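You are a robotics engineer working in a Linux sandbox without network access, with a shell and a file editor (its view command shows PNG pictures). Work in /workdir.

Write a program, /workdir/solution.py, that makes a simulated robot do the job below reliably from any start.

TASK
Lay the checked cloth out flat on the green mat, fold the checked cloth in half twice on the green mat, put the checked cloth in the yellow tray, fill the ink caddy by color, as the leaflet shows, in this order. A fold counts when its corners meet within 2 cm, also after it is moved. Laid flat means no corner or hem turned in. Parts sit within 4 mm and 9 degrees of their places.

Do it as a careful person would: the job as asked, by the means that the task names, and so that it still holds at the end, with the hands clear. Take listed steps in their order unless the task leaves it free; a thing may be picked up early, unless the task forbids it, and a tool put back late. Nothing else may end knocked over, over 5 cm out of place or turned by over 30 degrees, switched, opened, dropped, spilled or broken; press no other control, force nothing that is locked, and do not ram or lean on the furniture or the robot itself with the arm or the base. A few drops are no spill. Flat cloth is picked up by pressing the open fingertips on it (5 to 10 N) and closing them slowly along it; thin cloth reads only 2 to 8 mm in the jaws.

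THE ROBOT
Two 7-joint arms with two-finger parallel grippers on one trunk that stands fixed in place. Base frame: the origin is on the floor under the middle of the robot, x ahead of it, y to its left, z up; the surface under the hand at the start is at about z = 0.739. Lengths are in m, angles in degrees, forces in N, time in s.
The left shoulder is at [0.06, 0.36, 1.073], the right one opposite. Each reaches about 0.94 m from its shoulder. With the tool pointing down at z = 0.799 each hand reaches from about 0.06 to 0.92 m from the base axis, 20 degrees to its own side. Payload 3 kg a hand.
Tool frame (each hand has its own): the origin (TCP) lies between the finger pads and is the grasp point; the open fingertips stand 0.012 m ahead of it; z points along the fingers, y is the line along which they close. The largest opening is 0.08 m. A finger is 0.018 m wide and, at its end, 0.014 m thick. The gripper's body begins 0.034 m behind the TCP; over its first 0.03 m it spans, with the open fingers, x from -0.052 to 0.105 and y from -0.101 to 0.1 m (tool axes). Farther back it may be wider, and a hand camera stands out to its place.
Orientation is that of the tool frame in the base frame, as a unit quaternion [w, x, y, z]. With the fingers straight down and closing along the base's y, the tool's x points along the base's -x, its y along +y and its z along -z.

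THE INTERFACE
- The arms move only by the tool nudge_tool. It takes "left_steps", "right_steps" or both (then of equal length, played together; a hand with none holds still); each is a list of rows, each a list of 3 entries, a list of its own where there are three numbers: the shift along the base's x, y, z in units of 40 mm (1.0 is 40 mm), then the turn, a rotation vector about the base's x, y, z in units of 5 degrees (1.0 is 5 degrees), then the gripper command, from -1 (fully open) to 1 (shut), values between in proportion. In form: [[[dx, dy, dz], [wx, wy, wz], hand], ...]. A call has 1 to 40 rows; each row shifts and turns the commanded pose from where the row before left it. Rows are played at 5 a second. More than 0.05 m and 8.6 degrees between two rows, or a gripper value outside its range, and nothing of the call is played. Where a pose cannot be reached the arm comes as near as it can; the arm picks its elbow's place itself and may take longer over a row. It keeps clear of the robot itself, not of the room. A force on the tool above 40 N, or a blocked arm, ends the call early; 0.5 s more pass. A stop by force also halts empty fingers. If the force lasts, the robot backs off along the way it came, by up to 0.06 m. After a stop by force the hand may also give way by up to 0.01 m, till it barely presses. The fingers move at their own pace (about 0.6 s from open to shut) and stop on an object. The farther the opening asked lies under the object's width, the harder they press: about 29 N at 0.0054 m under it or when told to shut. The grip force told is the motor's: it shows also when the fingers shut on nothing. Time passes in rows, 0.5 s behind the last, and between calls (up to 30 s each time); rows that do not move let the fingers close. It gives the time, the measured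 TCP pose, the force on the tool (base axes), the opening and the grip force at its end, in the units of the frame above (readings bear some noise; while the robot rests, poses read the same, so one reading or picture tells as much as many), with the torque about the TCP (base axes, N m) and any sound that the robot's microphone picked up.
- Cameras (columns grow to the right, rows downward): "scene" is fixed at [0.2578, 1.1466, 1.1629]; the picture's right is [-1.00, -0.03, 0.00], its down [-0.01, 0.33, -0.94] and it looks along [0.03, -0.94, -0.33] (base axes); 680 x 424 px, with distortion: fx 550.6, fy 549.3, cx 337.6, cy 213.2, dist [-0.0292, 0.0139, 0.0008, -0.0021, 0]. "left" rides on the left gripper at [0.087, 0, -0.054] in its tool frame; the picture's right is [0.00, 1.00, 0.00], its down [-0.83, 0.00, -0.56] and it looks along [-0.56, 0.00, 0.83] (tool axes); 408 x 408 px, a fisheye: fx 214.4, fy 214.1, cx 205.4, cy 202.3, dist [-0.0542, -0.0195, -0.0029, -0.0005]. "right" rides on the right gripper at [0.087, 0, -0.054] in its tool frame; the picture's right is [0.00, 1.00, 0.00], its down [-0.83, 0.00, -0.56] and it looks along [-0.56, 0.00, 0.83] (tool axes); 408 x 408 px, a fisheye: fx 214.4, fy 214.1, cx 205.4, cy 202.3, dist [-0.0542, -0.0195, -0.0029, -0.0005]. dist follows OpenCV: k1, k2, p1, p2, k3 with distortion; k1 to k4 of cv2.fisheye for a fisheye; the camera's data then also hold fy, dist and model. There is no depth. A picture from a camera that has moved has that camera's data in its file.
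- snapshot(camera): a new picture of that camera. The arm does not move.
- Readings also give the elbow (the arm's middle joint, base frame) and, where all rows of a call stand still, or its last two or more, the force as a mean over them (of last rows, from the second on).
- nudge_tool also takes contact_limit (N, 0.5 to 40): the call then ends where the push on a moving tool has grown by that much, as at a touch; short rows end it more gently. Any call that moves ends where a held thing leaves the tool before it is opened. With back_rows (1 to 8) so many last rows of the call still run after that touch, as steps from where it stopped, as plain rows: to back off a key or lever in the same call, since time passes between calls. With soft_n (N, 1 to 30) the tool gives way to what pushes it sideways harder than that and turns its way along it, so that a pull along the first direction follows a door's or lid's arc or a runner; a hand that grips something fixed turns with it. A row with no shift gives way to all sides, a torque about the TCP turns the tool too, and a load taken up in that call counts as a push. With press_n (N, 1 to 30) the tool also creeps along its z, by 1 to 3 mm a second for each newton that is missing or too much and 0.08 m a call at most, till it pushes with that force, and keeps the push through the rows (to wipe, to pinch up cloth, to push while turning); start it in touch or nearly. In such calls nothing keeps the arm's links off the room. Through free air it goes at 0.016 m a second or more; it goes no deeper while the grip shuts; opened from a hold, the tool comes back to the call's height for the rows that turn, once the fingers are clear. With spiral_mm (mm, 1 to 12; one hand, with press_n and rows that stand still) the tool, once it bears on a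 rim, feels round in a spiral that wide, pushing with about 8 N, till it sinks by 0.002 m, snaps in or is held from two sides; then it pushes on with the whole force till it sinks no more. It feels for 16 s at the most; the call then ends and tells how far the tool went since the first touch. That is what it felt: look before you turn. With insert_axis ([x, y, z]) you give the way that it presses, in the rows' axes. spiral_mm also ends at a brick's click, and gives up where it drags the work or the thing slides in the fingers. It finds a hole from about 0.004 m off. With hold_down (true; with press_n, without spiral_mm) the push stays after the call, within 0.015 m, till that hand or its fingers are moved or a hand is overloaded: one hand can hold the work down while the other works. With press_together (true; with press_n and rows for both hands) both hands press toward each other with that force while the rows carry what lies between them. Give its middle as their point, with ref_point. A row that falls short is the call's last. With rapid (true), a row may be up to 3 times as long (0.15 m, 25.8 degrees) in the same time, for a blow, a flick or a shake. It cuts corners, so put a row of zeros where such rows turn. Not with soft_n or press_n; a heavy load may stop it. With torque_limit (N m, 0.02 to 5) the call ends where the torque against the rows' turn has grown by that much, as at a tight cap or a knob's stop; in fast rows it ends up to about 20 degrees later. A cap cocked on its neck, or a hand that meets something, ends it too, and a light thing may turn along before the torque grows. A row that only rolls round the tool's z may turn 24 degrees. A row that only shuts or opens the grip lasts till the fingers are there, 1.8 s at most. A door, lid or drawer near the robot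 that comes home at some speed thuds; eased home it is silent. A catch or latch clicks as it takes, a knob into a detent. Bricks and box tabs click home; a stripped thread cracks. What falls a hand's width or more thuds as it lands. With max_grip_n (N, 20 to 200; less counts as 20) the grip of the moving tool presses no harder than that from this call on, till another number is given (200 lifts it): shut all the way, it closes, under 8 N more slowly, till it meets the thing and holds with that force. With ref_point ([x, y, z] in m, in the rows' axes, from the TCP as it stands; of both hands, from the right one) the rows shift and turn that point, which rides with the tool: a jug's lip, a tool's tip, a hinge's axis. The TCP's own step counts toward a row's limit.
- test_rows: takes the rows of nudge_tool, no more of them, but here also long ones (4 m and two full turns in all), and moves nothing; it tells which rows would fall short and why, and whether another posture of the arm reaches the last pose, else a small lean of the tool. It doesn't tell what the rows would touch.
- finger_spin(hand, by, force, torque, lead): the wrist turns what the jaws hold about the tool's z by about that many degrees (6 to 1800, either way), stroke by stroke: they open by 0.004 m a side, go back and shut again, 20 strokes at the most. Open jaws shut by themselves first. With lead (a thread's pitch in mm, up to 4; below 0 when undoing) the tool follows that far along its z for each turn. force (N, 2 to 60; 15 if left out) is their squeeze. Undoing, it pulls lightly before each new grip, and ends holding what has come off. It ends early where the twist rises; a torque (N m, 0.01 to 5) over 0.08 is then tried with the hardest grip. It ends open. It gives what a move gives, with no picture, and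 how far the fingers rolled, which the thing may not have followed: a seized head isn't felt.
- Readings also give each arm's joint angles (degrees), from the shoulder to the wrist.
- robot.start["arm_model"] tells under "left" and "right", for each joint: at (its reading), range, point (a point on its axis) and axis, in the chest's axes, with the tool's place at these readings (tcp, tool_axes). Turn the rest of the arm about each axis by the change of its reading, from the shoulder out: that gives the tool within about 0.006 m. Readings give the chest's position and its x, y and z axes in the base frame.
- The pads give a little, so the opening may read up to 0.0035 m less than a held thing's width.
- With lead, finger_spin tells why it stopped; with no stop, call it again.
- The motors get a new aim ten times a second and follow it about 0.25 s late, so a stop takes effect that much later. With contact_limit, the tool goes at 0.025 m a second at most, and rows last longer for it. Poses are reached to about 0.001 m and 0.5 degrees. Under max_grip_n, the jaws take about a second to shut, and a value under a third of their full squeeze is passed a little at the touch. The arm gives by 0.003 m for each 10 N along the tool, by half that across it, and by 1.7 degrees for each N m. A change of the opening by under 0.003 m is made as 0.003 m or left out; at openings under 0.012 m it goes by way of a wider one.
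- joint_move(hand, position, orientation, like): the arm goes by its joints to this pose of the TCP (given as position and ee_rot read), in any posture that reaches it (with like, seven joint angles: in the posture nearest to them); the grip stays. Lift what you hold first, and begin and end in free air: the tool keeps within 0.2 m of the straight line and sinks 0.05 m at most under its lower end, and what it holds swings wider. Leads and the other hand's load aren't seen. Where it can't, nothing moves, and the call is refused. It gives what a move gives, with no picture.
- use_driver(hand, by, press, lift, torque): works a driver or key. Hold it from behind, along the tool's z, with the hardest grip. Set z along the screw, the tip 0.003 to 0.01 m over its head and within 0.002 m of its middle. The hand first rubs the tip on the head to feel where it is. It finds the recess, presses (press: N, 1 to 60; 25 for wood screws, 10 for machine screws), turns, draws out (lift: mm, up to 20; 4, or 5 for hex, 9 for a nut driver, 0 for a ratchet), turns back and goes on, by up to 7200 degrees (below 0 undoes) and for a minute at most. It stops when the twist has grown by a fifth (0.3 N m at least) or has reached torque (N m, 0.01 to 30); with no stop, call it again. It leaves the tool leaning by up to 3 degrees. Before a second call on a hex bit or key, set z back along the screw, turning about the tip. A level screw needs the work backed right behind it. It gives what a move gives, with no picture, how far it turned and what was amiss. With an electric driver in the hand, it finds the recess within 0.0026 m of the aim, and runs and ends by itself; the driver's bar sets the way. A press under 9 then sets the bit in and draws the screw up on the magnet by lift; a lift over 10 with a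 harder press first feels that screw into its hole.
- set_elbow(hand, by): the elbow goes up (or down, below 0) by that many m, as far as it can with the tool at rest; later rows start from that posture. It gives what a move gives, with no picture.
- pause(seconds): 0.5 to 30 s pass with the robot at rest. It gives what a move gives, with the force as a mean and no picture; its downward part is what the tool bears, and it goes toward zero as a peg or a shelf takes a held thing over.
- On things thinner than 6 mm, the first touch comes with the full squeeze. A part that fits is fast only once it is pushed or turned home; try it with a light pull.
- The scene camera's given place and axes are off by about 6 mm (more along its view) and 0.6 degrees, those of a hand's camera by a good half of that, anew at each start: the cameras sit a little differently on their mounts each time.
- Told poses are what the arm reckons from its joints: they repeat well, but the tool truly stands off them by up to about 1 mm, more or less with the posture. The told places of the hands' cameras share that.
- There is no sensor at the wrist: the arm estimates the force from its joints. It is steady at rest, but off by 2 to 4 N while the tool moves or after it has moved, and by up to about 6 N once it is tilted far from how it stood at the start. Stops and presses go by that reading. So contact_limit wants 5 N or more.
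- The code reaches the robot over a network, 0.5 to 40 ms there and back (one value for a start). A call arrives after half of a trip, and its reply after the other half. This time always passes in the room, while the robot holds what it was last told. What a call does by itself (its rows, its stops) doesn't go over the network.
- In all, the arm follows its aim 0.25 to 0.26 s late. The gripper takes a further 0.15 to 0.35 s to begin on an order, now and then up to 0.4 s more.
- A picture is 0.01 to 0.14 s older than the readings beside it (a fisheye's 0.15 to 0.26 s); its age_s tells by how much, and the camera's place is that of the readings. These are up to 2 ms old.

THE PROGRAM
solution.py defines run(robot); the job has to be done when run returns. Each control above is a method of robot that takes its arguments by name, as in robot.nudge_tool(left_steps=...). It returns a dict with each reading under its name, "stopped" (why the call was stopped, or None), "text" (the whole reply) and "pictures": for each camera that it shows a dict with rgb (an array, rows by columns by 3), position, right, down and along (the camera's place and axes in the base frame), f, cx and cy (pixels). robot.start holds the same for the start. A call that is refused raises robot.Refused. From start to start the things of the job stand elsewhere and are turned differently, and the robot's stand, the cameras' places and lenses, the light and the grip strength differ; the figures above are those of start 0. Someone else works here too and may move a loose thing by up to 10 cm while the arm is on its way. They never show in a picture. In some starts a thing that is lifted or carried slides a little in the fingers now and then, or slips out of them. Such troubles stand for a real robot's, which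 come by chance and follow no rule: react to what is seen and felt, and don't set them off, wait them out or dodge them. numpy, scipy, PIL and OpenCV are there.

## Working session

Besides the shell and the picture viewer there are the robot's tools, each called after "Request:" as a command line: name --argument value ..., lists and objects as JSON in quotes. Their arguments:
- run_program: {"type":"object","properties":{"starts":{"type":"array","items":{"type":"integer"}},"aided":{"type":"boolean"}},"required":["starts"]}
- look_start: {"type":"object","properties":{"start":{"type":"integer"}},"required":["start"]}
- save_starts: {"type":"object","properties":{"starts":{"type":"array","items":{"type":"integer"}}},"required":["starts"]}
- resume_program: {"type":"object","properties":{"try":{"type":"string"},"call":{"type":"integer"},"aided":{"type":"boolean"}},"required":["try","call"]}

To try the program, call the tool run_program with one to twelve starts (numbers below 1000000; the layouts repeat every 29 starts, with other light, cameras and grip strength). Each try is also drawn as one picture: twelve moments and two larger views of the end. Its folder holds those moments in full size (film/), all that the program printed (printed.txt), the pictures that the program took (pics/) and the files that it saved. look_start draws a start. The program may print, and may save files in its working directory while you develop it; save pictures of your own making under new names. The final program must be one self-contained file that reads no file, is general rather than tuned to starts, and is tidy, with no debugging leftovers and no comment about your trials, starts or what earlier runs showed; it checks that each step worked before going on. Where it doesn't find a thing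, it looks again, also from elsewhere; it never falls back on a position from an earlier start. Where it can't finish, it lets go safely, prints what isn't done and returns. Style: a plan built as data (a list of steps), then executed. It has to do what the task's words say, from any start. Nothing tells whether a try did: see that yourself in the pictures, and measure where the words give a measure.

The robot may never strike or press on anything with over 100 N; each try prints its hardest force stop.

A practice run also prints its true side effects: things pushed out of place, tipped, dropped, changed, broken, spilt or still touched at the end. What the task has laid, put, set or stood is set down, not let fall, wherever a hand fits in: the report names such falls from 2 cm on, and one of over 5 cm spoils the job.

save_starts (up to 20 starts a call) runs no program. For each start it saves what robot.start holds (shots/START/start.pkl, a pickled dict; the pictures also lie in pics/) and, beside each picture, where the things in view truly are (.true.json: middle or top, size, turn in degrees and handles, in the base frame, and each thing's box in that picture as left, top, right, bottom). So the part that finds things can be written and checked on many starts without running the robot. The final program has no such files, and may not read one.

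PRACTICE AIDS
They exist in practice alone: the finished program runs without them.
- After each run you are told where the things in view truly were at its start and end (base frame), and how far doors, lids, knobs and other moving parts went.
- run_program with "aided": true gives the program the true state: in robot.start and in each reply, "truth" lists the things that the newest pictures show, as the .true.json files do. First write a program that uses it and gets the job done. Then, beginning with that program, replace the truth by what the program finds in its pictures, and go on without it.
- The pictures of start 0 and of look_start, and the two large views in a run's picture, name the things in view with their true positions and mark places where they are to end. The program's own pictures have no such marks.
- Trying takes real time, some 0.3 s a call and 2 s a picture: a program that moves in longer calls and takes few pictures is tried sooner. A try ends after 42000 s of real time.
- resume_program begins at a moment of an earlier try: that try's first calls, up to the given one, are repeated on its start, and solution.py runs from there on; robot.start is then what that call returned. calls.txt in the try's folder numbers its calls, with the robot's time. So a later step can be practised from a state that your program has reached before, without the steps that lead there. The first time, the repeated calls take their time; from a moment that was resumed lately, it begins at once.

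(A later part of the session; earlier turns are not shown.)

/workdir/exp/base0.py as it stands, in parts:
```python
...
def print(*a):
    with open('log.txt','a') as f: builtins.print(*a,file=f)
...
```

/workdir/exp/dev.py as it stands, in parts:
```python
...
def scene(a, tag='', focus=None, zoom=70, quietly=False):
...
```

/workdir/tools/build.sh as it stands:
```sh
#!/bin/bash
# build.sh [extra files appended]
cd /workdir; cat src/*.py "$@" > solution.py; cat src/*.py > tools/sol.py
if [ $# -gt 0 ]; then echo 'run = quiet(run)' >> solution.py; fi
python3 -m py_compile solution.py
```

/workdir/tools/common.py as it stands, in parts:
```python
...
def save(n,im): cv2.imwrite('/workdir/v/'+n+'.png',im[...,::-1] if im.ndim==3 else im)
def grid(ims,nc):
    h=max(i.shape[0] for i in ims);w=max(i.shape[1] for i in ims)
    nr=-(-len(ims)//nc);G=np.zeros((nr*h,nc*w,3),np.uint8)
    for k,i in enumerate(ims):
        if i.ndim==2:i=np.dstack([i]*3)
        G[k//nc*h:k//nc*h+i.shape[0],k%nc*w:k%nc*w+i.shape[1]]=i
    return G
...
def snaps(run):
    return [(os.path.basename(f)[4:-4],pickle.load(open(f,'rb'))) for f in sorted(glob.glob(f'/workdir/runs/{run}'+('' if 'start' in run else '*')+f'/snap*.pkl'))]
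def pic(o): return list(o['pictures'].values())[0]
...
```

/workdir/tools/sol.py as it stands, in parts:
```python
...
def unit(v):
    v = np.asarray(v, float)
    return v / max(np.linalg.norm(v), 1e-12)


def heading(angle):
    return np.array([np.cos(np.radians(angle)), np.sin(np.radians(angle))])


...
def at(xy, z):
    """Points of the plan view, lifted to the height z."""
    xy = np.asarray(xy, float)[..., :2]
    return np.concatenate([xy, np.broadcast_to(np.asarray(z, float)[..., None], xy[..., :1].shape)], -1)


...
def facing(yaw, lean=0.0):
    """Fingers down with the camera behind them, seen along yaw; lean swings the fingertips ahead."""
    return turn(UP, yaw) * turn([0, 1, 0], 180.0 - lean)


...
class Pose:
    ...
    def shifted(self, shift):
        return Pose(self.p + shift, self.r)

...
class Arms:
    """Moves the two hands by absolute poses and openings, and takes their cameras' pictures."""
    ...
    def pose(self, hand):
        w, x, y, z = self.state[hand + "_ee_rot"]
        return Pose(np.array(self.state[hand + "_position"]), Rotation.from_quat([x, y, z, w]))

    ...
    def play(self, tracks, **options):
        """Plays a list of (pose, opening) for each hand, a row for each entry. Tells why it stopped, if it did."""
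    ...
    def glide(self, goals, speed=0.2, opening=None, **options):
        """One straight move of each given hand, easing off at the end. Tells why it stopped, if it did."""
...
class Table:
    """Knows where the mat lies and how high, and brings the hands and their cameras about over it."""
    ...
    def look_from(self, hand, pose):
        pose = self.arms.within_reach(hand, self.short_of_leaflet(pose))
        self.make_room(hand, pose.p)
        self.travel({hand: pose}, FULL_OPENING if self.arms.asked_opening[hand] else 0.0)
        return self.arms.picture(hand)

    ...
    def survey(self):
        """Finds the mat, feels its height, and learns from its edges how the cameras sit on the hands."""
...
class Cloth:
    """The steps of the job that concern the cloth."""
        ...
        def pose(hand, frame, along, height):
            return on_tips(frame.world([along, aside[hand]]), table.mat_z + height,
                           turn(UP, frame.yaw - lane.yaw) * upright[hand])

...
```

View /workdir/v/a.png

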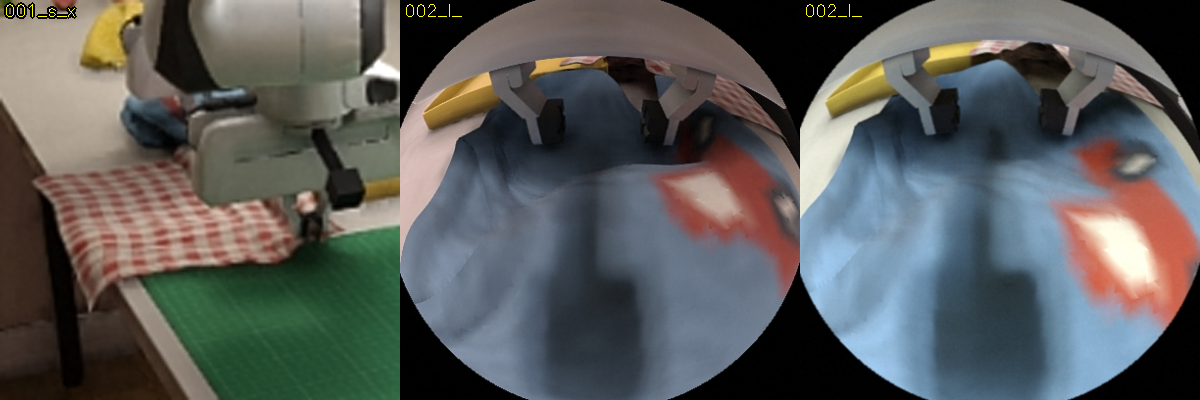

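```bash
cd /workdir && cat > exp/e36.py <<'EOF'
def run(robot):
    a=Arms(robot);t=Table(a);t.survey();c=Cloth(t);m=t.mat
    a.play({'left':[(a.pose('left'),0.04)]*12},press_n=20)
    P0=a.pose('right');F=lambda:np.round(a.state['right_contact_force']).astype(int).tolist()
    def go(d,sp=0.05):
        s=a.glide({'right':P0.shifted(d)},sp);return F(),bool(s)
    print('pull',go([0,-0.07,0]))
    print('up',go([0,-0.05,0.1]),go([0,0.0,0.17]))
    print('near',go([0,-0.07,0]),go([-0.12,-0.04,0.0]),go([-0.2,0.03,0.0]))
    print('far',go([0,-0.07,0.02]),go([0.12,-0.055,0.03]),go([0.2,-0.01,0.03]),go([0,-0.03,0.02]))
    for k in range(3):
        s=a.play({'right':[(P0.shifted([0,y,0.02]),0.0) for y in (0.04,0.04,-0.09-0.005*k,-0.09-0.005*k)*4]},rapid=True)
        print('jerk',s,F())
    scene(a,'x',quietly=True)
EOF
tools/build.sh exp/dev.py exp/e36.py
```

```text
(no output)
```

Request:
resume_program --try "070_start6" --call 44 --aided true

```text
start 6: the program ran to its end; ended at 123 s after 15 calls; force stops 0; side effects: baby pile is still touched; ink cloth is still touched; picture: runs/073_start6/film.png
truly, at the start (base frame, m): checked cloth middle [0.413, 0.317, 0.746], its own corners [[0.307, 0.489, 0.702], [0.297, 0.188, 0.68], [0.542, 0.165, 0.745], [0.566, 0.449, 0.773]], 85% lying open; green mat top [0.51, -0.067, 0.746], turned -91.0 degrees; yellow tray top [0.617, 0.305, 0.748], turned -87.0 degrees; pink ink cube middle [0.368, -0.371, 0.755], turned -98.0 degrees; pink dauber middle [0.377, -0.446, 0.77], turned -134.0 degrees; pink ink refill middle [0.33, -0.445, 0.774], turned -1.0 degrees; yellow ink cube middle [0.348, -0.503, 0.755], turned -151.0 degrees; yellow dauber middle [0.419, -0.314, 0.77], turned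 52.0 degrees; yellow ink refill middle [0.481, -0.384, 0.774], turned -70.0 degrees; blue ink cube middle [0.358, -0.312, 0.755], turned -106.0 degrees; blue dauber middle [0.422, -0.389, 0.77], turned -96.0 degrees; blue ink refill middle [0.466, -0.46, 0.774], turned -135.0 degrees; oak ink caddy middle [0.6, -0.395, 0.755], turned -91.0 degrees; yellow tray middle [0.617, 0.305, 0.758], turned -87.0 degrees; ink caddy leaflet middle [0.859, -0.218, 0.877], turned -87.0 degrees
truly, at the end (base frame, m): checked cloth middle [0.468, 0.225, 0.76], its own corners [[0.312, 0.33, 0.745], [0.459, 0.065, 0.748], [0.515, 0.084, 0.789], [0.546, 0.384, 0.762]], 54% lying open; green mat top [0.51, -0.067, 0.746], turned -91.0 degrees; yellow tray top [0.648, 0.291, 0.748], turned -91.0 degrees; pink ink cube middle [0.368, -0.371, 0.755], turned -98.0 degrees; pink dauber middle [0.377, -0.446, 0.77], turned -134.0 degrees; pink ink refill middle [0.33, -0.445, 0.774], turned -1.0 degrees; yellow ink cube middle [0.348, -0.503, 0.755], turned -151.0 degrees; yellow dauber middle [0.419, -0.314, 0.77], turned 52.0 degrees; yellow ink refill middle [0.481, -0.384, 0.774], turned -70.0 degrees; blue ink cube middle [0.358, -0.312, 0.755], turned -106.0 degrees; blue dauber middle [0.422, -0.389, 0.77], turned -96.0 degrees; blue ink refill middle [0.466, -0.46, 0.774], turned -135.0 degrees; folded blue baby t-shirt middle [0.52, 0.492, 0.768]; folded blue baby t-shirt middle [0.516, 0.504, 0.752]; yellow tray middle [0.648, 0.291, 0.758], turned -91.0 degrees
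pull ([0, 17, 0], False)
up ([1, 16, -7], False) ([1, 7, -8], False)
near ([1, 18, 1], False) ([12, 18, 1], False) ([13, 10, 0], False)
far ([-1, 15, -2], False) ([-6, 11, -2], False) ([-8, 7, -1], False) ([2, 2, -1], False)
jerk None [1, 23, -1]
jerk None [3, 23, -1]
jerk None [2, 25, -2]
```

```bash
cd /workdir && cat > exp/e36.py <<'EOF'
def run(robot):
    a=Arms(robot);t=Table(a);t.survey();c=Cloth(t);m=t.mat
    C=scene(a);s=C[3]+unit(C[0]-C[3])*0.06;s[2]=t.z+0.012
    for yaw in (0,-90,-170,80):
        r=facing(yaw,-5);eye=s-r.apply([-0.56,0,0.83])*0.135+at(heading(yaw)*0.03,0.02)
        t.look_from('left',Pose(eye-r.apply([0.087,0,-0.054]),r))
EOF
tools/build.sh exp/dev.py exp/e36.py
```

```text
(no output)
```

Request:
resume_program --try "069_start6" --call 78 --aided true

```text
start 6: the program ran to its end; ended at 147 s after 17 calls; force stops 0; side effects: baby pile was pushed out of place; picture: runs/074_start6/film.png
truly, at the start (base frame, m): checked cloth middle [0.413, 0.317, 0.746], its own corners [[0.307, 0.489, 0.702], [0.297, 0.188, 0.68], [0.542, 0.165, 0.745], [0.566, 0.449, 0.773]], 85% lying open; green mat top [0.51, -0.067, 0.746], turned -91.0 degrees; yellow tray top [0.617, 0.305, 0.748], turned -87.0 degrees; pink ink cube middle [0.368, -0.371, 0.755], turned -98.0 degrees; pink dauber middle [0.377, -0.446, 0.77], turned -134.0 degrees; pink ink refill middle [0.33, -0.445, 0.774], turned -1.0 degrees; yellow ink cube middle [0.348, -0.503, 0.755], turned -151.0 degrees; yellow dauber middle [0.419, -0.314, 0.77], turned 52.0 degrees; yellow ink refill middle [0.481, -0.384, 0.774], turned -70.0 degrees; blue ink cube middle [0.358, -0.312, 0.755], turned -106.0 degrees; blue dauber middle [0.422,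 -0.389, 0.77], turned -96.0 degrees; blue ink refill middle [0.466, -0.46, 0.774], turned -135.0 degrees; oak ink caddy middle [0.6, -0.395, 0.755], turned -91.0 degrees; yellow tray middle [0.617, 0.305, 0.758], turned -87.0 degrees; ink caddy leaflet middle [0.859, -0.218, 0.877], turned -87.0 degrees
truly, at the end (base frame, m): checked cloth middle [0.496, -0.061, 0.748], its own corners [[0.329, 0.08, 0.747], [0.364, -0.222, 0.748], [0.659, -0.188, 0.747], [0.608, 0.101, 0.754]], 95% lying open; green mat top [0.51, -0.067, 0.746], turned -91.0 degrees; yellow tray top [0.616, 0.299, 0.748], turned -85.0 degrees; pink ink cube middle [0.368, -0.371, 0.755], turned -98.0 degrees; pink dauber middle [0.377, -0.446, 0.77], turned -134.0 degrees; pink ink refill middle [0.33, -0.445, 0.774], turned -1.0 degrees; yellow ink cube middle [0.348, -0.503, 0.755], turned -151.0 degrees; yellow dauber middle [0.419, -0.314, 0.77], turned 52.0 degrees; yellow ink refill middle [0.481, -0.384, 0.774], turned -70.0 degrees; blue ink cube middle [0.358, -0.312, 0.755], turned -106.0 degrees; blue dauber middle [0.422, -0.389, 0.77], turned -96.0 degrees; blue ink refill middle [0.466, -0.46, 0.774], turned -135.0 degrees; folded blue baby t-shirt middle [0.528, 0.142, 0.763]; yellow tray middle [0.616, 0.299, 0.758], turned -85.0 degrees; oak ink caddy middle [0.6, -0.395, 0.755], turned -91.0 degrees; folded blue baby t-shirt middle [0.514, 0.513, 0.754]
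```

```bash
cd /workdir/tools && python3 - <<'EOF'
from common import *
save('a',grid([cv2.resize(np.clip(pic(o)['rgb'][::-1,::-1][150:370,94:314]*1.4,0,255).astype(np.uint8),(400,400),interpolation=cv2.INTER_CUBIC) for n,o in snaps('074')[1:]],4))
EOF
```

```text
(no output)
```

View /workdir/v/a.png

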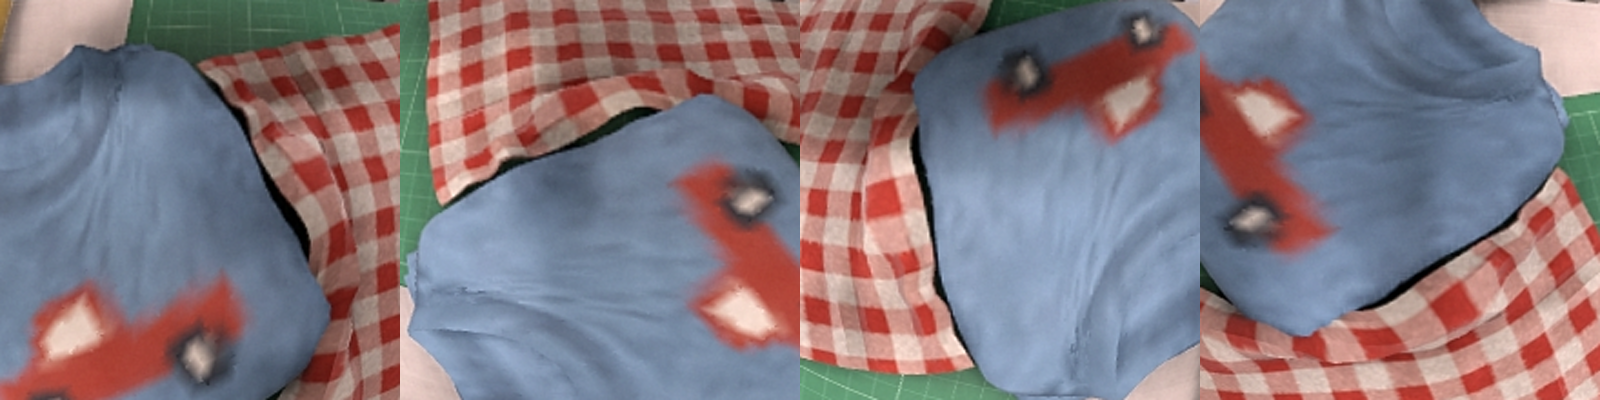

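```bash
cd /workdir && wc -l src/*.py && cat src/00_head.py src/10_geometry.py src/20_camera.py
```

```text
   31 src/00_head.py
  169 src/10_geometry.py
   76 src/20_camera.py
  130 src/30_arms.py
  245 src/40_table.py
  109 src/50_sight.py
  307 src/60_cloth.py
  305 src/70_parts.py
  397 src/80_caddy.py
 1769 total
"""Lay out, fold twice and stow the checked cloth, then fill the ink caddy by colour.

Lengths are in metres and angles in degrees, in the robot's base frame.
"""
from dataclasses import dataclass
from functools import cache
from itertools import product

import cv2
import numpy as np
from scipy import ndimage
from scipy.optimize import least_squares, minimize
from scipy.spatial import cKDTree
from scipy.spatial.transform import Rotation

HANDS = ("left", "right")
OTHER = {"left": "right", "right": "left"}
SIDE = {"left": 1.0, "right": -1.0}
UP = np.array([0.0, 0.0, 1.0])
ROUGH_TABLE_Z = 0.739
FULL_OPENING = 0.08
FINGERTIP = 0.013
FINGER_WIDTH = 0.018
FINGER_THICKNESS = 0.014
BODY_CORNERS = np.array(list(product((-0.052, 0.105), (-0.101, 0.101), (-0.034, -0.1))))


class Trouble(Exception):
    """Something did not go as it should."""


# ---------------------------------------------------------------- geometry

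def unit(v):
    v = np.asarray(v, float)
    return v / max(np.linalg.norm(v), 1e-12)


def heading(angle):
    return np.array([np.cos(np.radians(angle)), np.sin(np.radians(angle))])


def angle_of(v):
    return float(np.degrees(np.arctan2(v[1], v[0])))


def wrap(angle, period=360.0):
    return (angle + period / 2) % period - period / 2


def left_of(v):
    return np.array([-v[1], v[0]])


def at(xy, z):
    """Points of the plan view, lifted to the height z."""
    xy = np.asarray(xy, float)[..., :2]
    return np.concatenate([xy, np.broadcast_to(np.asarray(z, float)[..., None], xy[..., :1].shape)], -1)


def turn(axis, angle):
    return Rotation.from_rotvec(unit(axis) * np.radians(angle))


def facing(yaw, lean=0.0):
    """Fingers down with the camera behind them, seen along yaw; lean swings the fingertips ahead."""
    return turn(UP, yaw) * turn([0, 1, 0], 180.0 - lean)


@dataclass
class Pose:
    p: np.ndarray
    r: Rotation

    def shifted(self, shift):
        return Pose(self.p + shift, self.r)

    def raised(self, height):
        return self.shifted(UP * height)

    def turned(self, swing, pivot):
        return Pose(pivot + swing.apply(self.p - pivot), swing * self.r)

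    def towards(self, other, share):
        swing = (other.r * self.r.inv()).as_rotvec()
        return Pose(self.p + (other.p - self.p) * share, Rotation.from_rotvec(swing * share) * self.r)

    def gap(self, other):
        """Distance and angle to another pose."""
        return np.linalg.norm(other.p - self.p), np.degrees((other.r * self.r.inv()).magnitude())

    @property
    def yaw(self):
        return wrap(angle_of(self.r.apply([0, 1, 0])) - 90.0)

    @property
    def tip(self):
        return self.p + self.r.apply(UP) * FINGERTIP


def on_tips(xy, z, r):
    """The pose that has the fingertips over xy and their lowest edge at the height z."""
    edge = FINGER_WIDTH / 2 * abs(r.apply([1, 0, 0])[2])
    return Pose(at(xy, z + edge) - r.apply(UP) * FINGERTIP, r)


@dataclass
class Rect:
    """A rectangle in the plan view; size[0] lies along yaw."""
    centre: np.ndarray
    size: np.ndarray
    yaw: float

    @property
    def axes(self):
        return np.array([heading(self.yaw), heading(self.yaw + 90)])

    def world(self, local):
        return self.centre + np.asarray(local, float) @ self.axes

    def local(self, xy):
        return (np.asarray(xy, float)[..., :2] - self.centre) @ self.axes.T

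    def corners(self):
        return self.world(np.array([[1, 1], [-1, 1], [-1, -1], [1, -1]]) * self.size / 2)

    def inset(self, xy):
        """How far points lie inside the rectangle; below 0 for those outside."""
        return (self.size / 2 - np.abs(self.local(xy))).min(-1)

    def seen_along(self, yaw):
        """The same rectangle, described by the side that runs most nearly along yaw."""
        quarters = round(wrap(yaw - self.yaw) / 90)
        return Rect(self.centre, self.size[::-1] if quarters % 2 else self.size, wrap(self.yaw + 90 * quarters))

    @staticmethod
    def around(points):
        centre, size, yaw = cv2.minAreaRect(np.asarray(points, np.float32) * 1000)
        return Rect(np.array(centre) / 1000, np.array(size) / 1000, yaw)

    @staticmethod
    def along(outline):
        """The rectangle whose sides follow an outline best."""
        box = Rect.around(outline)

        def varied(v):
            return Rect(box.centre + v[:2] / 1000, box.size + v[2:4] / 1000, box.yaw + v[4])

        return varied(least_squares(lambda v: varied(v).inset(outline) * 1000, np.zeros(5), loss="soft_l1").x)


class Grid:
    """A raster over a rectangle of the plan view."""

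    def __init__(self, rect, cell):
        self.rect, self.cell = rect, cell
        self.shape = tuple(np.round(rect.size / cell).astype(int))
        self.xy = self.world(np.stack(np.indices(self.shape), -1))

    def world(self, index):
        return self.rect.world((np.asarray(index) - (np.array(self.shape) - 1) / 2) * self.cell)

    def index(self, xy):
        return self.rect.local(xy) / self.cell + (np.array(self.shape) - 1) / 2

    def read(self, raster, xy):
        """The raster's values at points; 0 outside it."""
        index = self.index(xy)
        values = ndimage.map_coordinates(raster.astype(np.float32), index.reshape(-1, 2).T, order=1)
        return values.reshape(index.shape[:-1])

    def disc(self, radius):
        across = 2 * max(1, round(radius / self.cell)) + 1
        return cv2.getStructuringElement(cv2.MORPH_ELLIPSE, (across, across))

    def grown(self, mask, radius):
        """The mask widened by radius, or narrowed where that is below 0."""
        operation = cv2.dilate if radius > 0 else cv2.erode
        return operation(mask.astype(np.uint8), self.disc(abs(radius)), borderValue=0) > 0

    def closed(self, mask, radius):
        return self.grown(self.grown(mask, radius), -radius)

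    def opened(self, mask, radius):
        return self.grown(self.grown(mask, -radius), radius)

    def area(self, mask):
        return mask.sum() * self.cell ** 2

    def patches(self, mask, least_area):
        """The connected parts of a mask, the largest first."""
        labels, _ = ndimage.label(mask)
        sizes = np.bincount(labels.ravel())[1:] * self.cell ** 2
        return [labels == k + 1 for k in np.argsort(-sizes) if sizes[k] >= least_area]

    def outline(self, mask):
        contours, _ = cv2.findContours(mask.astype(np.uint8), cv2.RETR_EXTERNAL, cv2.CHAIN_APPROX_NONE)
        return self.world(max(contours, key=len)[:, 0, ::-1])


# ---------------------------------------------------------------- cameras

MOUNT_SPREAD = np.array([0.003] * 3 + [0.005] * 3)


class Picture:
    """A hand camera's picture. The mount corrects the camera's told place: a shift and a turn in its own axes."""
    WIDEST_RAY = 1.03
    BODY_SLOPE = 0.34
    FINGER_BOXES = ((0.011, -0.002, 0.017, -0.011, 0.015), (0.014, 0.001, 0.030, -0.040, -0.008))

    def __init__(self, data, tool, opening, mount):
        self.data, self.tool, self.opening = data, tool, opening
        self.rgb = np.asarray(data["rgb"], np.float32)
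        self.focal = np.array([data["f"], data["fy"]])
        self.middle = np.array([data["cx"], data["cy"]])
        self.angles = np.linspace(0, 1.3, 400)
        self.radii = self.angles * np.polyval([*data["dist"][::-1], 1.0], self.angles ** 2)
        self.remount(mount)
        self.clear = self.unhidden_pixels()

    def remount(self, mount):
        told = Rotation.from_matrix(np.array([self.data[k] for k in ("right", "down", "along")]).T)
        self.eye = np.asarray(self.data["position"]) + told.apply(mount[:3])
        self.axes = (told * Rotation.from_rotvec(mount[3:])).as_matrix()

    def pixels(self, points):
        seen = (np.asarray(points) - self.eye) @ self.axes
        off_axis = np.maximum(np.hypot(seen[..., 0], seen[..., 1]), 1e-9)
        radius = np.interp(np.arctan2(off_axis, seen[..., 2]), self.angles, self.radii, right=3.0)
        return self.middle + self.focal * seen[..., :2] * (radius / off_axis)[..., None]

    def rays(self, pixels):
        spread = (np.asarray(pixels, float) - self.middle) / self.focal
        radius = np.maximum(np.linalg.norm(spread, axis=-1, keepdims=True), 1e-9)
        angle = np.interp(radius, self.radii, self.angles)
        return np.concatenate([spread / radius * np.sin(angle), np.cos(angle)], -1) @ self.axes.T

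    def on_level(self, pixels, z):
        rays = self.rays(pixels)
        return self.eye + rays * ((z - self.eye[2]) / np.minimum(rays[..., 2:], -1e-3))

    def unhidden_pixels(self):
        """The pixels inside the lens's circle that neither the fingers nor the gripper's body cover."""
        clear = np.zeros(self.rgb.shape[:2], np.uint8)
        radius = self.focal[0] * np.interp(self.WIDEST_RAY, self.angles, self.radii)
        cv2.circle(clear, tuple(np.round(self.middle).astype(int).tolist()), int(radius), 1, -1)
        for side, (half, inner, outer, back, front) in product((1, -1), self.FINGER_BOXES):
            box = np.array(list(product((-half, half), (inner, outer), (back, front))))
            box[:, 1] = side * (box[:, 1] + self.opening / 2)
            corners = self.pixels(self.tool.p + self.tool.r.apply(box))
            cv2.fillConvexPoly(clear, cv2.convexHull(np.round(corners).astype(np.int32)), 0)
        rays = self.rays(np.stack(np.indices(clear.shape)[::-1], -1)) @ self.tool.r.as_matrix()
        clear[rays[..., 2] < -self.BODY_SLOPE * rays[..., 0]] = 0
        return clear

    def colours(self, points):
        """The colours seen at a 2-D array of points, and which of the points are in view."""
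        pixels = self.pixels(points).astype(np.float32)
        return (cv2.remap(self.rgb, pixels, None, cv2.INTER_LINEAR, borderMode=cv2.BORDER_REPLICATE),
                cv2.remap(self.clear, pixels, None, cv2.INTER_NEAREST) > 0)


def plan_view(pictures, grid, z):
    """The level z as seen from above, each spot taken from the camera nearest to it."""
    rgb = np.zeros(grid.shape + (3,), np.float32)
    best = np.full(grid.shape, np.inf)
    points = at(grid.xy, z)
    for picture in pictures:
        colours, seen = picture.colours(points)
        distance = np.where(seen, np.linalg.norm(points - picture.eye, axis=-1), np.inf)
        rgb[distance < best] = colours[distance < best]
        best = np.minimum(best, distance)
    return rgb, np.isfinite(best)
```

```bash
cd /workdir && cat src/30_arms.py
```

```text
# ---------------------------------------------------------------- arms

class Arms:
    """Moves the two hands by absolute poses and openings, and takes their cameras' pictures."""
    ROW_TIME = 0.2
    WRIST_BACK, WRIST_ASIDE = 0.207, 0.088
    STRETCH_RANGE = (0.235, 0.712)

    def __init__(self, robot):
        self.robot = robot
        self.state = robot.start
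        chest = np.array(robot.start["chest position"])
        self.shoulder = {h: chest + [0.06, 0.36 * SIDE[h], 0.0] for h in HANDS}
        self.asked_opening = {h: FULL_OPENING for h in HANDS}
        self.mount = {h: np.zeros(6) for h in HANDS}

    def pose(self, hand):
        w, x, y, z = self.state[hand + "_ee_rot"]
        return Pose(np.array(self.state[hand + "_position"]), Rotation.from_quat([x, y, z, w]))

    def opening(self, hand):
        return self.state[hand + "_opening"]

    def picture(self, hand):
        data = self.robot.snapshot(camera=hand)["pictures"][hand]
        return Picture(data, self.pose(hand), self.opening(hand), self.mount[hand])

    def bearing(self, hand, xy):
        return angle_of(np.asarray(xy)[:2] - self.shoulder[hand][:2])

    def twist(self, hand, pose):
        """How far the wrist is rolled from the middle of its range."""
        return wrap(pose.yaw - self.bearing(hand, pose.p) + 45 * SIDE[hand])

    def reserve(self, hand, *poses):
        """How much reach is left at the worst of the poses; below 0 where one is out of reach."""
        least = np.inf
        for pose in poses:
            x, y, z = pose.r.inv().apply(self.shoulder[hand] - pose.p)
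            stretch = np.hypot(np.hypot(x, y) - self.WRIST_ASIDE, z + self.WRIST_BACK)
            least = min(least, stretch - self.STRETCH_RANGE[0], self.STRETCH_RANGE[1] - stretch,
                        (152 - abs(self.twist(hand, pose))) * 0.004)
        return least

    def within_reach(self, hand, pose, reserve=0.02):
        """The pose, shifted along the line from the shoulder as little as it takes to reach it."""
        outward = at(heading(self.bearing(hand, pose.p)), 0)
        options = (pose.shifted(outward * shift) for shift in sorted(np.arange(-100, 60) * 0.005, key=abs))
        return next((option for option in options if self.reserve(hand, option) >= reserve), pose)

    def play(self, tracks, **options):
        """Plays a list of (pose, opening) for each hand, a row for each entry. Tells why it stopped, if it did."""
        rows = {}
        for hand, track in tracks.items():
            before = [self.pose(hand)] + [pose for pose, _ in track]
            rows[hand] = [[((pose.p - last.p) / 0.04).tolist(),
                           ((pose.r * last.r.inv()).as_rotvec(degrees=True) / 5).tolist(),
                           float(np.clip(1 - 2 * opening / FULL_OPENING, -1, 1))]
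                          for last, (pose, opening) in zip(before, track)]
            self.asked_opening[hand] = track[-1][1]
        for first in range(0, max(map(len, rows.values())), 40):
            steps = {hand + "_steps": rows[hand][first:first + 40] for hand in rows}
            self.state = self.robot.nudge_tool(**steps, **options)
            if self.state["stopped"]:
                break
        return self.state["stopped"]

    def between(self, hand, start, goal, share):
        """A pose on the way to the goal, with the wrist rolling the way round that its range allows."""
        roll = (self.twist(hand, goal) - self.twist(hand, start)
                + wrap(self.bearing(hand, goal.p) - self.bearing(hand, start.p)))
        if abs(wrap(goal.yaw - start.yaw)) < 20:
            roll = wrap(goal.yaw - start.yaw)
        pose = start.towards(Pose(goal.p, turn(UP, -roll) * goal.r), share)
        return Pose(pose.p, turn(UP, roll * share) * pose.r)

    def glide(self, goals, speed=0.2, opening=None, **options):
        """One straight move of each given hand, easing off at the end. Tells why it stopped, if it did."""
        starts = {hand: self.pose(hand) for hand in goals}
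        rows = 1.0
        for hand, goal in goals.items():
            distance, angle = starts[hand].gap(self.between(hand, starts[hand], goal, 0.1))
            rows = max(rows, 10 * distance / (speed * self.ROW_TIME), 10 * angle / 7.5)
        pace = np.ones(int(np.ceil(rows)))
        if speed > 0.06 and rows > 1:
            pace = np.r_[0.5, pace[1:], 0.45, 0.15]
        shares = np.cumsum(pace) / pace.sum()
        return self.play({hand: [(self.between(hand, starts[hand], goal, share),
                                  self.asked_opening[hand] if opening is None else opening) for share in shares]
                          for hand, goal in goals.items()}, **options)

    def move(self, goals, speed=0.2, opening=None, within=0.004):
        """Brings each given hand to its goal, or raises Trouble."""
        for _ in range(3):
            stopped = self.glide(goals, speed, opening)
            gaps = np.array([self.pose(hand).gap(goal) for hand, goal in goals.items()]).max(0)
            if gaps[0] <= within and gaps[1] <= 0.5 + 400 * within:
                return
            if stopped and "force" in stopped:
                raise Trouble("a hand met something on its way")
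        if gaps[0] > within + 0.006 or gaps[1] > 5:
            raise Trouble("a hand cannot reach its goal")

    def lift(self, hands, height, speed=0.15):
        self.move({hand: self.pose(hand).raised(height) for hand in hands}, speed, within=0.01)

    def set_opening(self, hands, opening, **options):
        return self.play({hand: [(self.pose(hand), opening)] for hand in hands}, **options)

    def swing_elbow_out(self, hand):
        """Close to the shoulder, the arm presses steadily only with its elbow low."""
        above = self.state[hand + "_elbow"][2] - self.shoulder[hand][2]
        if np.linalg.norm((self.pose(hand).p - self.shoulder[hand])[:2]) < 0.42 and above > 0.18:
            self.state = self.robot.set_elbow(hand=hand, by=0.16 - above)

    def is_wound_up(self, hand, goal):
        """Whether the shoulder would come near the end of its range on the way to the goal."""
        swing = wrap(self.bearing(hand, goal.p) - self.bearing(hand, self.pose(hand).p))
        return abs(self.state[hand + "_joint angles"][0] + swing) > 160

    def unwind(self, hand):
        """Brings the elbow up over the shoulder, with the hand where it is."""
        self.state = self.robot.joint_move(hand=hand, position=self.state[hand + "_position"],
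                                           orientation=self.state[hand + "_ee_rot"], like=[0, 0, 0, 130, 0, 55, 0])

    def touch_down(self, hand, goal, force=5.0, speed=0.015):
        """Goes slowly towards the goal until the hand meets something; tells whether it did."""
        return bool(self.glide({hand: goal}, speed, contact_limit=force))
```

```bash
cd /workdir && cat src/40_table.py
```

```text
# ---------------------------------------------------------------- colours

def greenness(rgb):
    red, green, blue = np.moveaxis(rgb, -1, 0)
    return np.where(green > 0.95 * blue, (green - red) / (green + red + 12), 0.0)


def redness(rgb):
    red, green, blue = np.moveaxis(rgb, -1, 0)
    return (red - green - np.maximum(green - blue, 0)) / (red + green + 12)


def yellowness(rgb):
    red, green, blue = np.moveaxis(rgb, -1, 0)
    return (np.minimum(red, green) - blue - 0.5 * np.abs(red - green)) / (green + blue + 12)


def blueness(rgb):
    red, green, blue = np.moveaxis(rgb, -1, 0)
    return np.where(blue > green, (blue - red) / (blue + red + 12), 0.0)


def without_cast(rgb, bare_table):
    """The colours rescaled so that the bare table, which covers much of the given mask, is grey."""
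    samples = rgb[bare_table]
    if len(samples) < 30:
        return rgb
    paleness = samples.min(1)
    pale = samples[paleness >= np.percentile(paleness, 60)]
    unclipped = pale[pale.max(1) < 250]
    white = np.median(unclipped if len(unclipped) > 0.2 * len(pale) else pale, 0) + 1
    return rgb * (white.mean() / white)


# ---------------------------------------------------------------- table and mat

MAT_SIZE = np.array([0.37, 0.41])
MAT_THICKNESS = 0.002
LEAFLET_SLOPE = 1.7


def rough_mat(pictures):
    """The mat's place from its green, or None where too little of it shows."""
    grid = Grid(Rect(np.array([0.62, 0.0]), np.array([1.0, 2.0]), 0.0), 0.005)
    green, other = np.zeros(grid.shape, bool), np.zeros(grid.shape, bool)
    for picture in pictures:
        rgb, seen = picture.colours(at(grid.xy, ROUGH_TABLE_Z))
        green |= seen & (greenness(rgb) > 0.15)
        other |= seen & ~grid.closed(redness(rgb) > 0.2, 0.02)
    patches = grid.patches(grid.opened(green, 0.01), 0.4 * MAT_SIZE.prod())
    if not patches:
        return None
    votes = cv2.GaussianBlur(np.where(patches[0], 1.0, -1.0 * other), (0, 0), 1.0)
    spots = Grid(Rect(np.zeros(2), MAT_SIZE, 0.0), 0.005).xy
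    box = Rect.around(grid.xy[patches[0]]).seen_along(0)

    def placed(v):
        return Rect(box.centre + v[:2] / 100, MAT_SIZE, box.yaw + v[2])

    return placed(minimize(lambda v: -grid.read(votes, placed(v).world(spots)).mean(), np.zeros(3),
                           method="Nelder-Mead", options={"initial_simplex": np.vstack([np.zeros(3), np.eye(3)])}).x)


def mat_edge_pixels(picture):
    """Where the mat's green meets the bare table, to a fraction of a pixel."""
    rgb = cv2.GaussianBlur(picture.rgb, (0, 0), 0.8)
    green = ndimage.binary_opening(greenness(rgb) > 0.13, iterations=2)
    spoilt = ndimage.binary_dilation((redness(rgb) > 0.2) | (picture.clear == 0), iterations=7)
    rim = np.argwhere(green & ~ndimage.binary_erosion(green) & ~spoilt)
    outward = -np.stack(np.gradient(ndimage.gaussian_filter(green * 1.0, 2.5)), -1)[tuple(rim.T)]
    outward /= np.maximum(np.linalg.norm(outward, axis=1, keepdims=True), 1e-9)
    steps = np.linspace(-3.5, 4.5, 17)
    profile = ndimage.map_coordinates(rgb[..., 0], (rim + steps[:, None, None] * outward).T, order=1)
    dark, light = profile[:, :1], profile[:, -1:]
    rise = np.clip((profile - dark) / np.maximum(light - dark, 1), 0, 1)
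    edge = rim + outward * (steps[-1] + 0.25 - 0.5 * rise.sum(1, keepdims=True))
    return edge[light[:, 0] > 1.8 * dark[:, 0], ::-1]


class Table:
    """Knows where the mat lies and how high, and brings the hands and their cameras about over it."""

    def __init__(self, arms):
        self.arms = arms
        self.mat = None
        self.mat_z = ROUGH_TABLE_Z + MAT_THICKNESS

    @property
    def z(self):
        return self.mat_z - MAT_THICKNESS

    def shortfall(self, hand, spots, r):
        """How much reach the hand lacks to work at all the spots with this orientation."""
        poses = [on_tips(xy, self.mat_z + height, r) for xy in spots for height in (0.0, 0.1)]
        return max(0.018 - self.arms.reserve(hand, *poses), 0.0)

    def leaning(self, hand, spots, yaw, lean=0.0):
        """The orientation along yaw, as near to the given lean as lets the hand work at all the spots."""
        leans = sorted(range(-40, 23, 2), key=lambda other: abs(other - lean))
        return min((facing(yaw, other) for other in leans), key=lambda r: self.shortfall(hand, spots, r))

    def stance(self, spots, yaws, hands=HANDS):
        """The hand that suits work at the spots best, and its orientation at each: along one of the yaws or against it."""
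        def strain(option):
            hand, rs = option
            twist = max(abs(self.arms.twist(hand, on_tips(xy, self.z, r))) for xy, r in zip(spots, rs))
            distance = np.linalg.norm(np.mean(spots, 0) - self.arms.shoulder[hand][:2])
            return (max(200 * self.shortfall(hand, [xy], r) + 8 * (1 + r.apply(UP)[2]) for xy, r in zip(spots, rs))
                    + (twist / 150) ** 2 + abs(distance - 0.5))

        return min(((hand, [self.leaning(hand, [xy], yaw + flip) for xy in spots])
                    for hand, yaw, flip in product(hands, yaws, (0, 180))), key=strain)

    def rest_pose(self, hand, clear_of):
        """A place for an idle hand, up and well to its own side of the given point."""
        aside = np.clip(SIDE[hand] * clear_of[1] + 0.42, 0.30, 0.85)
        xy = np.array([0.38, SIDE[hand] * aside])
        return Pose(at(xy, self.z + 0.27), facing(self.arms.bearing(hand, xy)))

    def make_room(self, hand, xy):
        """Takes the other hand out of the way of work at xy."""
        other = OTHER[hand]
        now, rest = self.arms.pose(other), self.rest_pose(other, xy)
        if SIDE[other] * (rest.p[1] - now.p[1]) > 0.07:
            self.travel({other: rest})

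    def travel(self, goals, opening=None, clearance=0.11, speed=0.24):
        """Takes hands to their goals, keeping that high over the table on the way."""
        def lifted(pose):
            return pose.raised(max(0.0, self.z + clearance - pose.p[2]))

        starts = {hand: self.arms.pose(hand) for hand in goals}
        if any(pose.p[2] < self.z + clearance - 0.01 for pose in starts.values()):
            self.arms.move({hand: lifted(pose) for hand, pose in starts.items()}, speed, within=0.01)
        for hand, goal in goals.items():
            if self.arms.asked_opening[hand] and self.arms.is_wound_up(hand, goal):
                self.unwind(hand)
            self.turn_within_reach(hand, lifted(goal), speed)
        self.arms.move({hand: lifted(pose) for hand, pose in goals.items()}, speed, opening, within=0.008)
        if any(pose.p[2] < self.z + clearance for pose in goals.values()):
            self.arms.move(goals, min(speed, 0.15))

    def unwind(self, hand):
        ahead = at(self.arms.shoulder[hand][:2] + [0.44, 0.0], self.z + 0.3)
        self.make_room(hand, ahead)
        self.arms.move({hand: Pose(ahead, facing(0))}, within=0.02)
        self.arms.unwind(hand)

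    def turn_within_reach(self, hand, goal, speed):
        """Where the straight way to the goal leaves the arm's reach, turns the hand at an easy distance first."""
        arms, start = self.arms, self.arms.pose(hand)
        if arms.reserve(hand, *(arms.between(hand, start, goal, share) for share in np.linspace(0.1, 0.9, 9))) < 0:
            easy = arms.shoulder[hand][:2] + 0.55 * heading(arms.bearing(hand, (start.p + goal.p) / 2))
            for r in (start.r, goal.r):
                arms.move({hand: Pose(at(easy, max(start.p[2], goal.p[2])), r)}, speed, within=0.02)

    def short_of_leaflet(self, pose):
        """The pose, drawn back as far as it takes to keep the gripper off the leaflet, which leans behind the mat."""
        corners = pose.p + pose.r.apply(BODY_CORNERS)
        x, y = self.mat.local(corners).T
        excess = (x - MAT_SIZE[0] / 2 - (corners[:, 2] - self.z) / LEAFLET_SLOPE).max() + 0.02
        return pose.shifted(at(self.mat.axes[0], 0) * -excess) if excess > 0 and y.min() < 0.19 else pose

    def look_from(self, hand, pose):
        pose = self.arms.within_reach(hand, self.short_of_leaflet(pose))
        self.make_room(hand, pose.p)
        self.travel({hand: pose}, FULL_OPENING if self.arms.asked_opening[hand] else 0.0)
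        return self.arms.picture(hand)

    def look_at(self, hand, xy, height, yaw=None, lean=-12.0):
        """A picture of the spot xy from about that height."""
        yaw = self.arms.bearing(hand, xy) if yaw is None else yaw
        r = facing(yaw, lean)
        eye = at(xy - heading(yaw) * 0.05 * height, self.z + height)
        return self.look_from(hand, Pose(eye - r.apply([0.087, 0.0, -0.054]), r))

    def nearer_hand(self, xy):
        return min(HANDS, key=lambda hand: abs(np.linalg.norm(xy - self.arms.shoulder[hand][:2]) - 0.45))

    def find_mat(self):
        arms = self.arms
        pictures = [arms.picture(hand) for hand in HANDS]
        for aside in (0.22, 0.6, None):
            self.mat = rough_mat(pictures)
            if self.mat is not None:
                return
            if aside is not None:
                self.travel({h: Pose(np.array([0.45, aside * SIDE[h], 1.15]), facing(0)) for h in HANDS})
                pictures += [arms.picture(hand) for hand in HANDS]
        raise Trouble("the green mat is not to be seen")

    def survey(self):
        """Finds the mat, feels its height, and learns from its edges how the cameras sit on the hands."""
        self.find_mat()
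        feeler = self.nearer_hand(self.mat.centre)
        views = {}
        for hand in (OTHER[feeler], feeler):
            bearing = self.arms.bearing(hand, self.mat.centre)
            views[hand] = [self.look_at(hand, self.mat.centre, height, bearing + swing * SIDE[hand], lean)
                           for height, swing, lean in ((0.24, 50, -20), (0.32, 0, -10), (0.18, -30, 5),
                                                       (0.22, -100, -15))]
        self.fit_cameras(views, height_felt=False)
        self.feel_mat(feeler, views[feeler])
        self.fit_cameras(views, height_felt=True)

    def feel_mat(self, hand, pictures):
        grid = Grid(self.mat, 0.005)
        rgb, _ = plan_view(pictures, grid, self.mat_z)
        room = ndimage.distance_transform_edt(np.pad(grid.closed(greenness(rgb) > 0.12, 0.005), 1))[1:-1, 1:-1]
        spot = grid.world(np.unravel_index(room.argmax(), room.shape))
        pose = Pose(at(spot, self.mat_z + FINGERTIP), facing(self.arms.pose(hand).yaw))
        self.travel({hand: pose.raised(0.018)}, opening=0.02)
        if not self.arms.touch_down(hand, pose.raised(-0.02)):
            raise Trouble("the mat is not where it was seen")
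        self.mat_z = self.arms.pose(hand).p[2] - FINGERTIP
        self.arms.lift([hand], 0.1)

    def fit_cameras(self, views, height_felt):
        edges = {hand: [mat_edge_pixels(picture) for picture in views[hand]] for hand in HANDS}

        def unpack(v):
            mat = Rect(self.mat.centre + v[:2] * 0.01, MAT_SIZE + v[4] * 0.001, self.mat.yaw + v[2])
            z = self.mat_z + (0.0 if height_felt else v[3] * 0.01)
            return mat, z, dict(zip(HANDS, v[5:].reshape(2, 6) * MOUNT_SPREAD))

        def misses(v):
            mat, z, mounts = unpack(v)
            out = []
            for hand in HANDS:
                for picture, pixels in zip(views[hand], edges[hand]):
                    picture.remount(mounts[hand])
                    points = picture.on_level(pixels, z)
                    pixel_size = ((points - picture.eye) ** 2).sum(1) / (picture.eye[2] - z) / picture.focal[0]
                    out.append(mat.inset(points) / pixel_size)
            return np.concatenate(out)

        v = np.zeros(17)
        for gate, scale in ((15.0, 2.0), (2.0, 0.4)):
            near = np.abs(misses(v)) < gate
            if near.sum() < 600:
                raise Trouble("the mat's edges are not to be made out")
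            v = least_squares(lambda v: np.r_[misses(v)[near], 0.3 * v], v, loss="soft_l1", f_scale=scale).x
        self.mat, self.mat_z, self.arms.mount = unpack(v)
```

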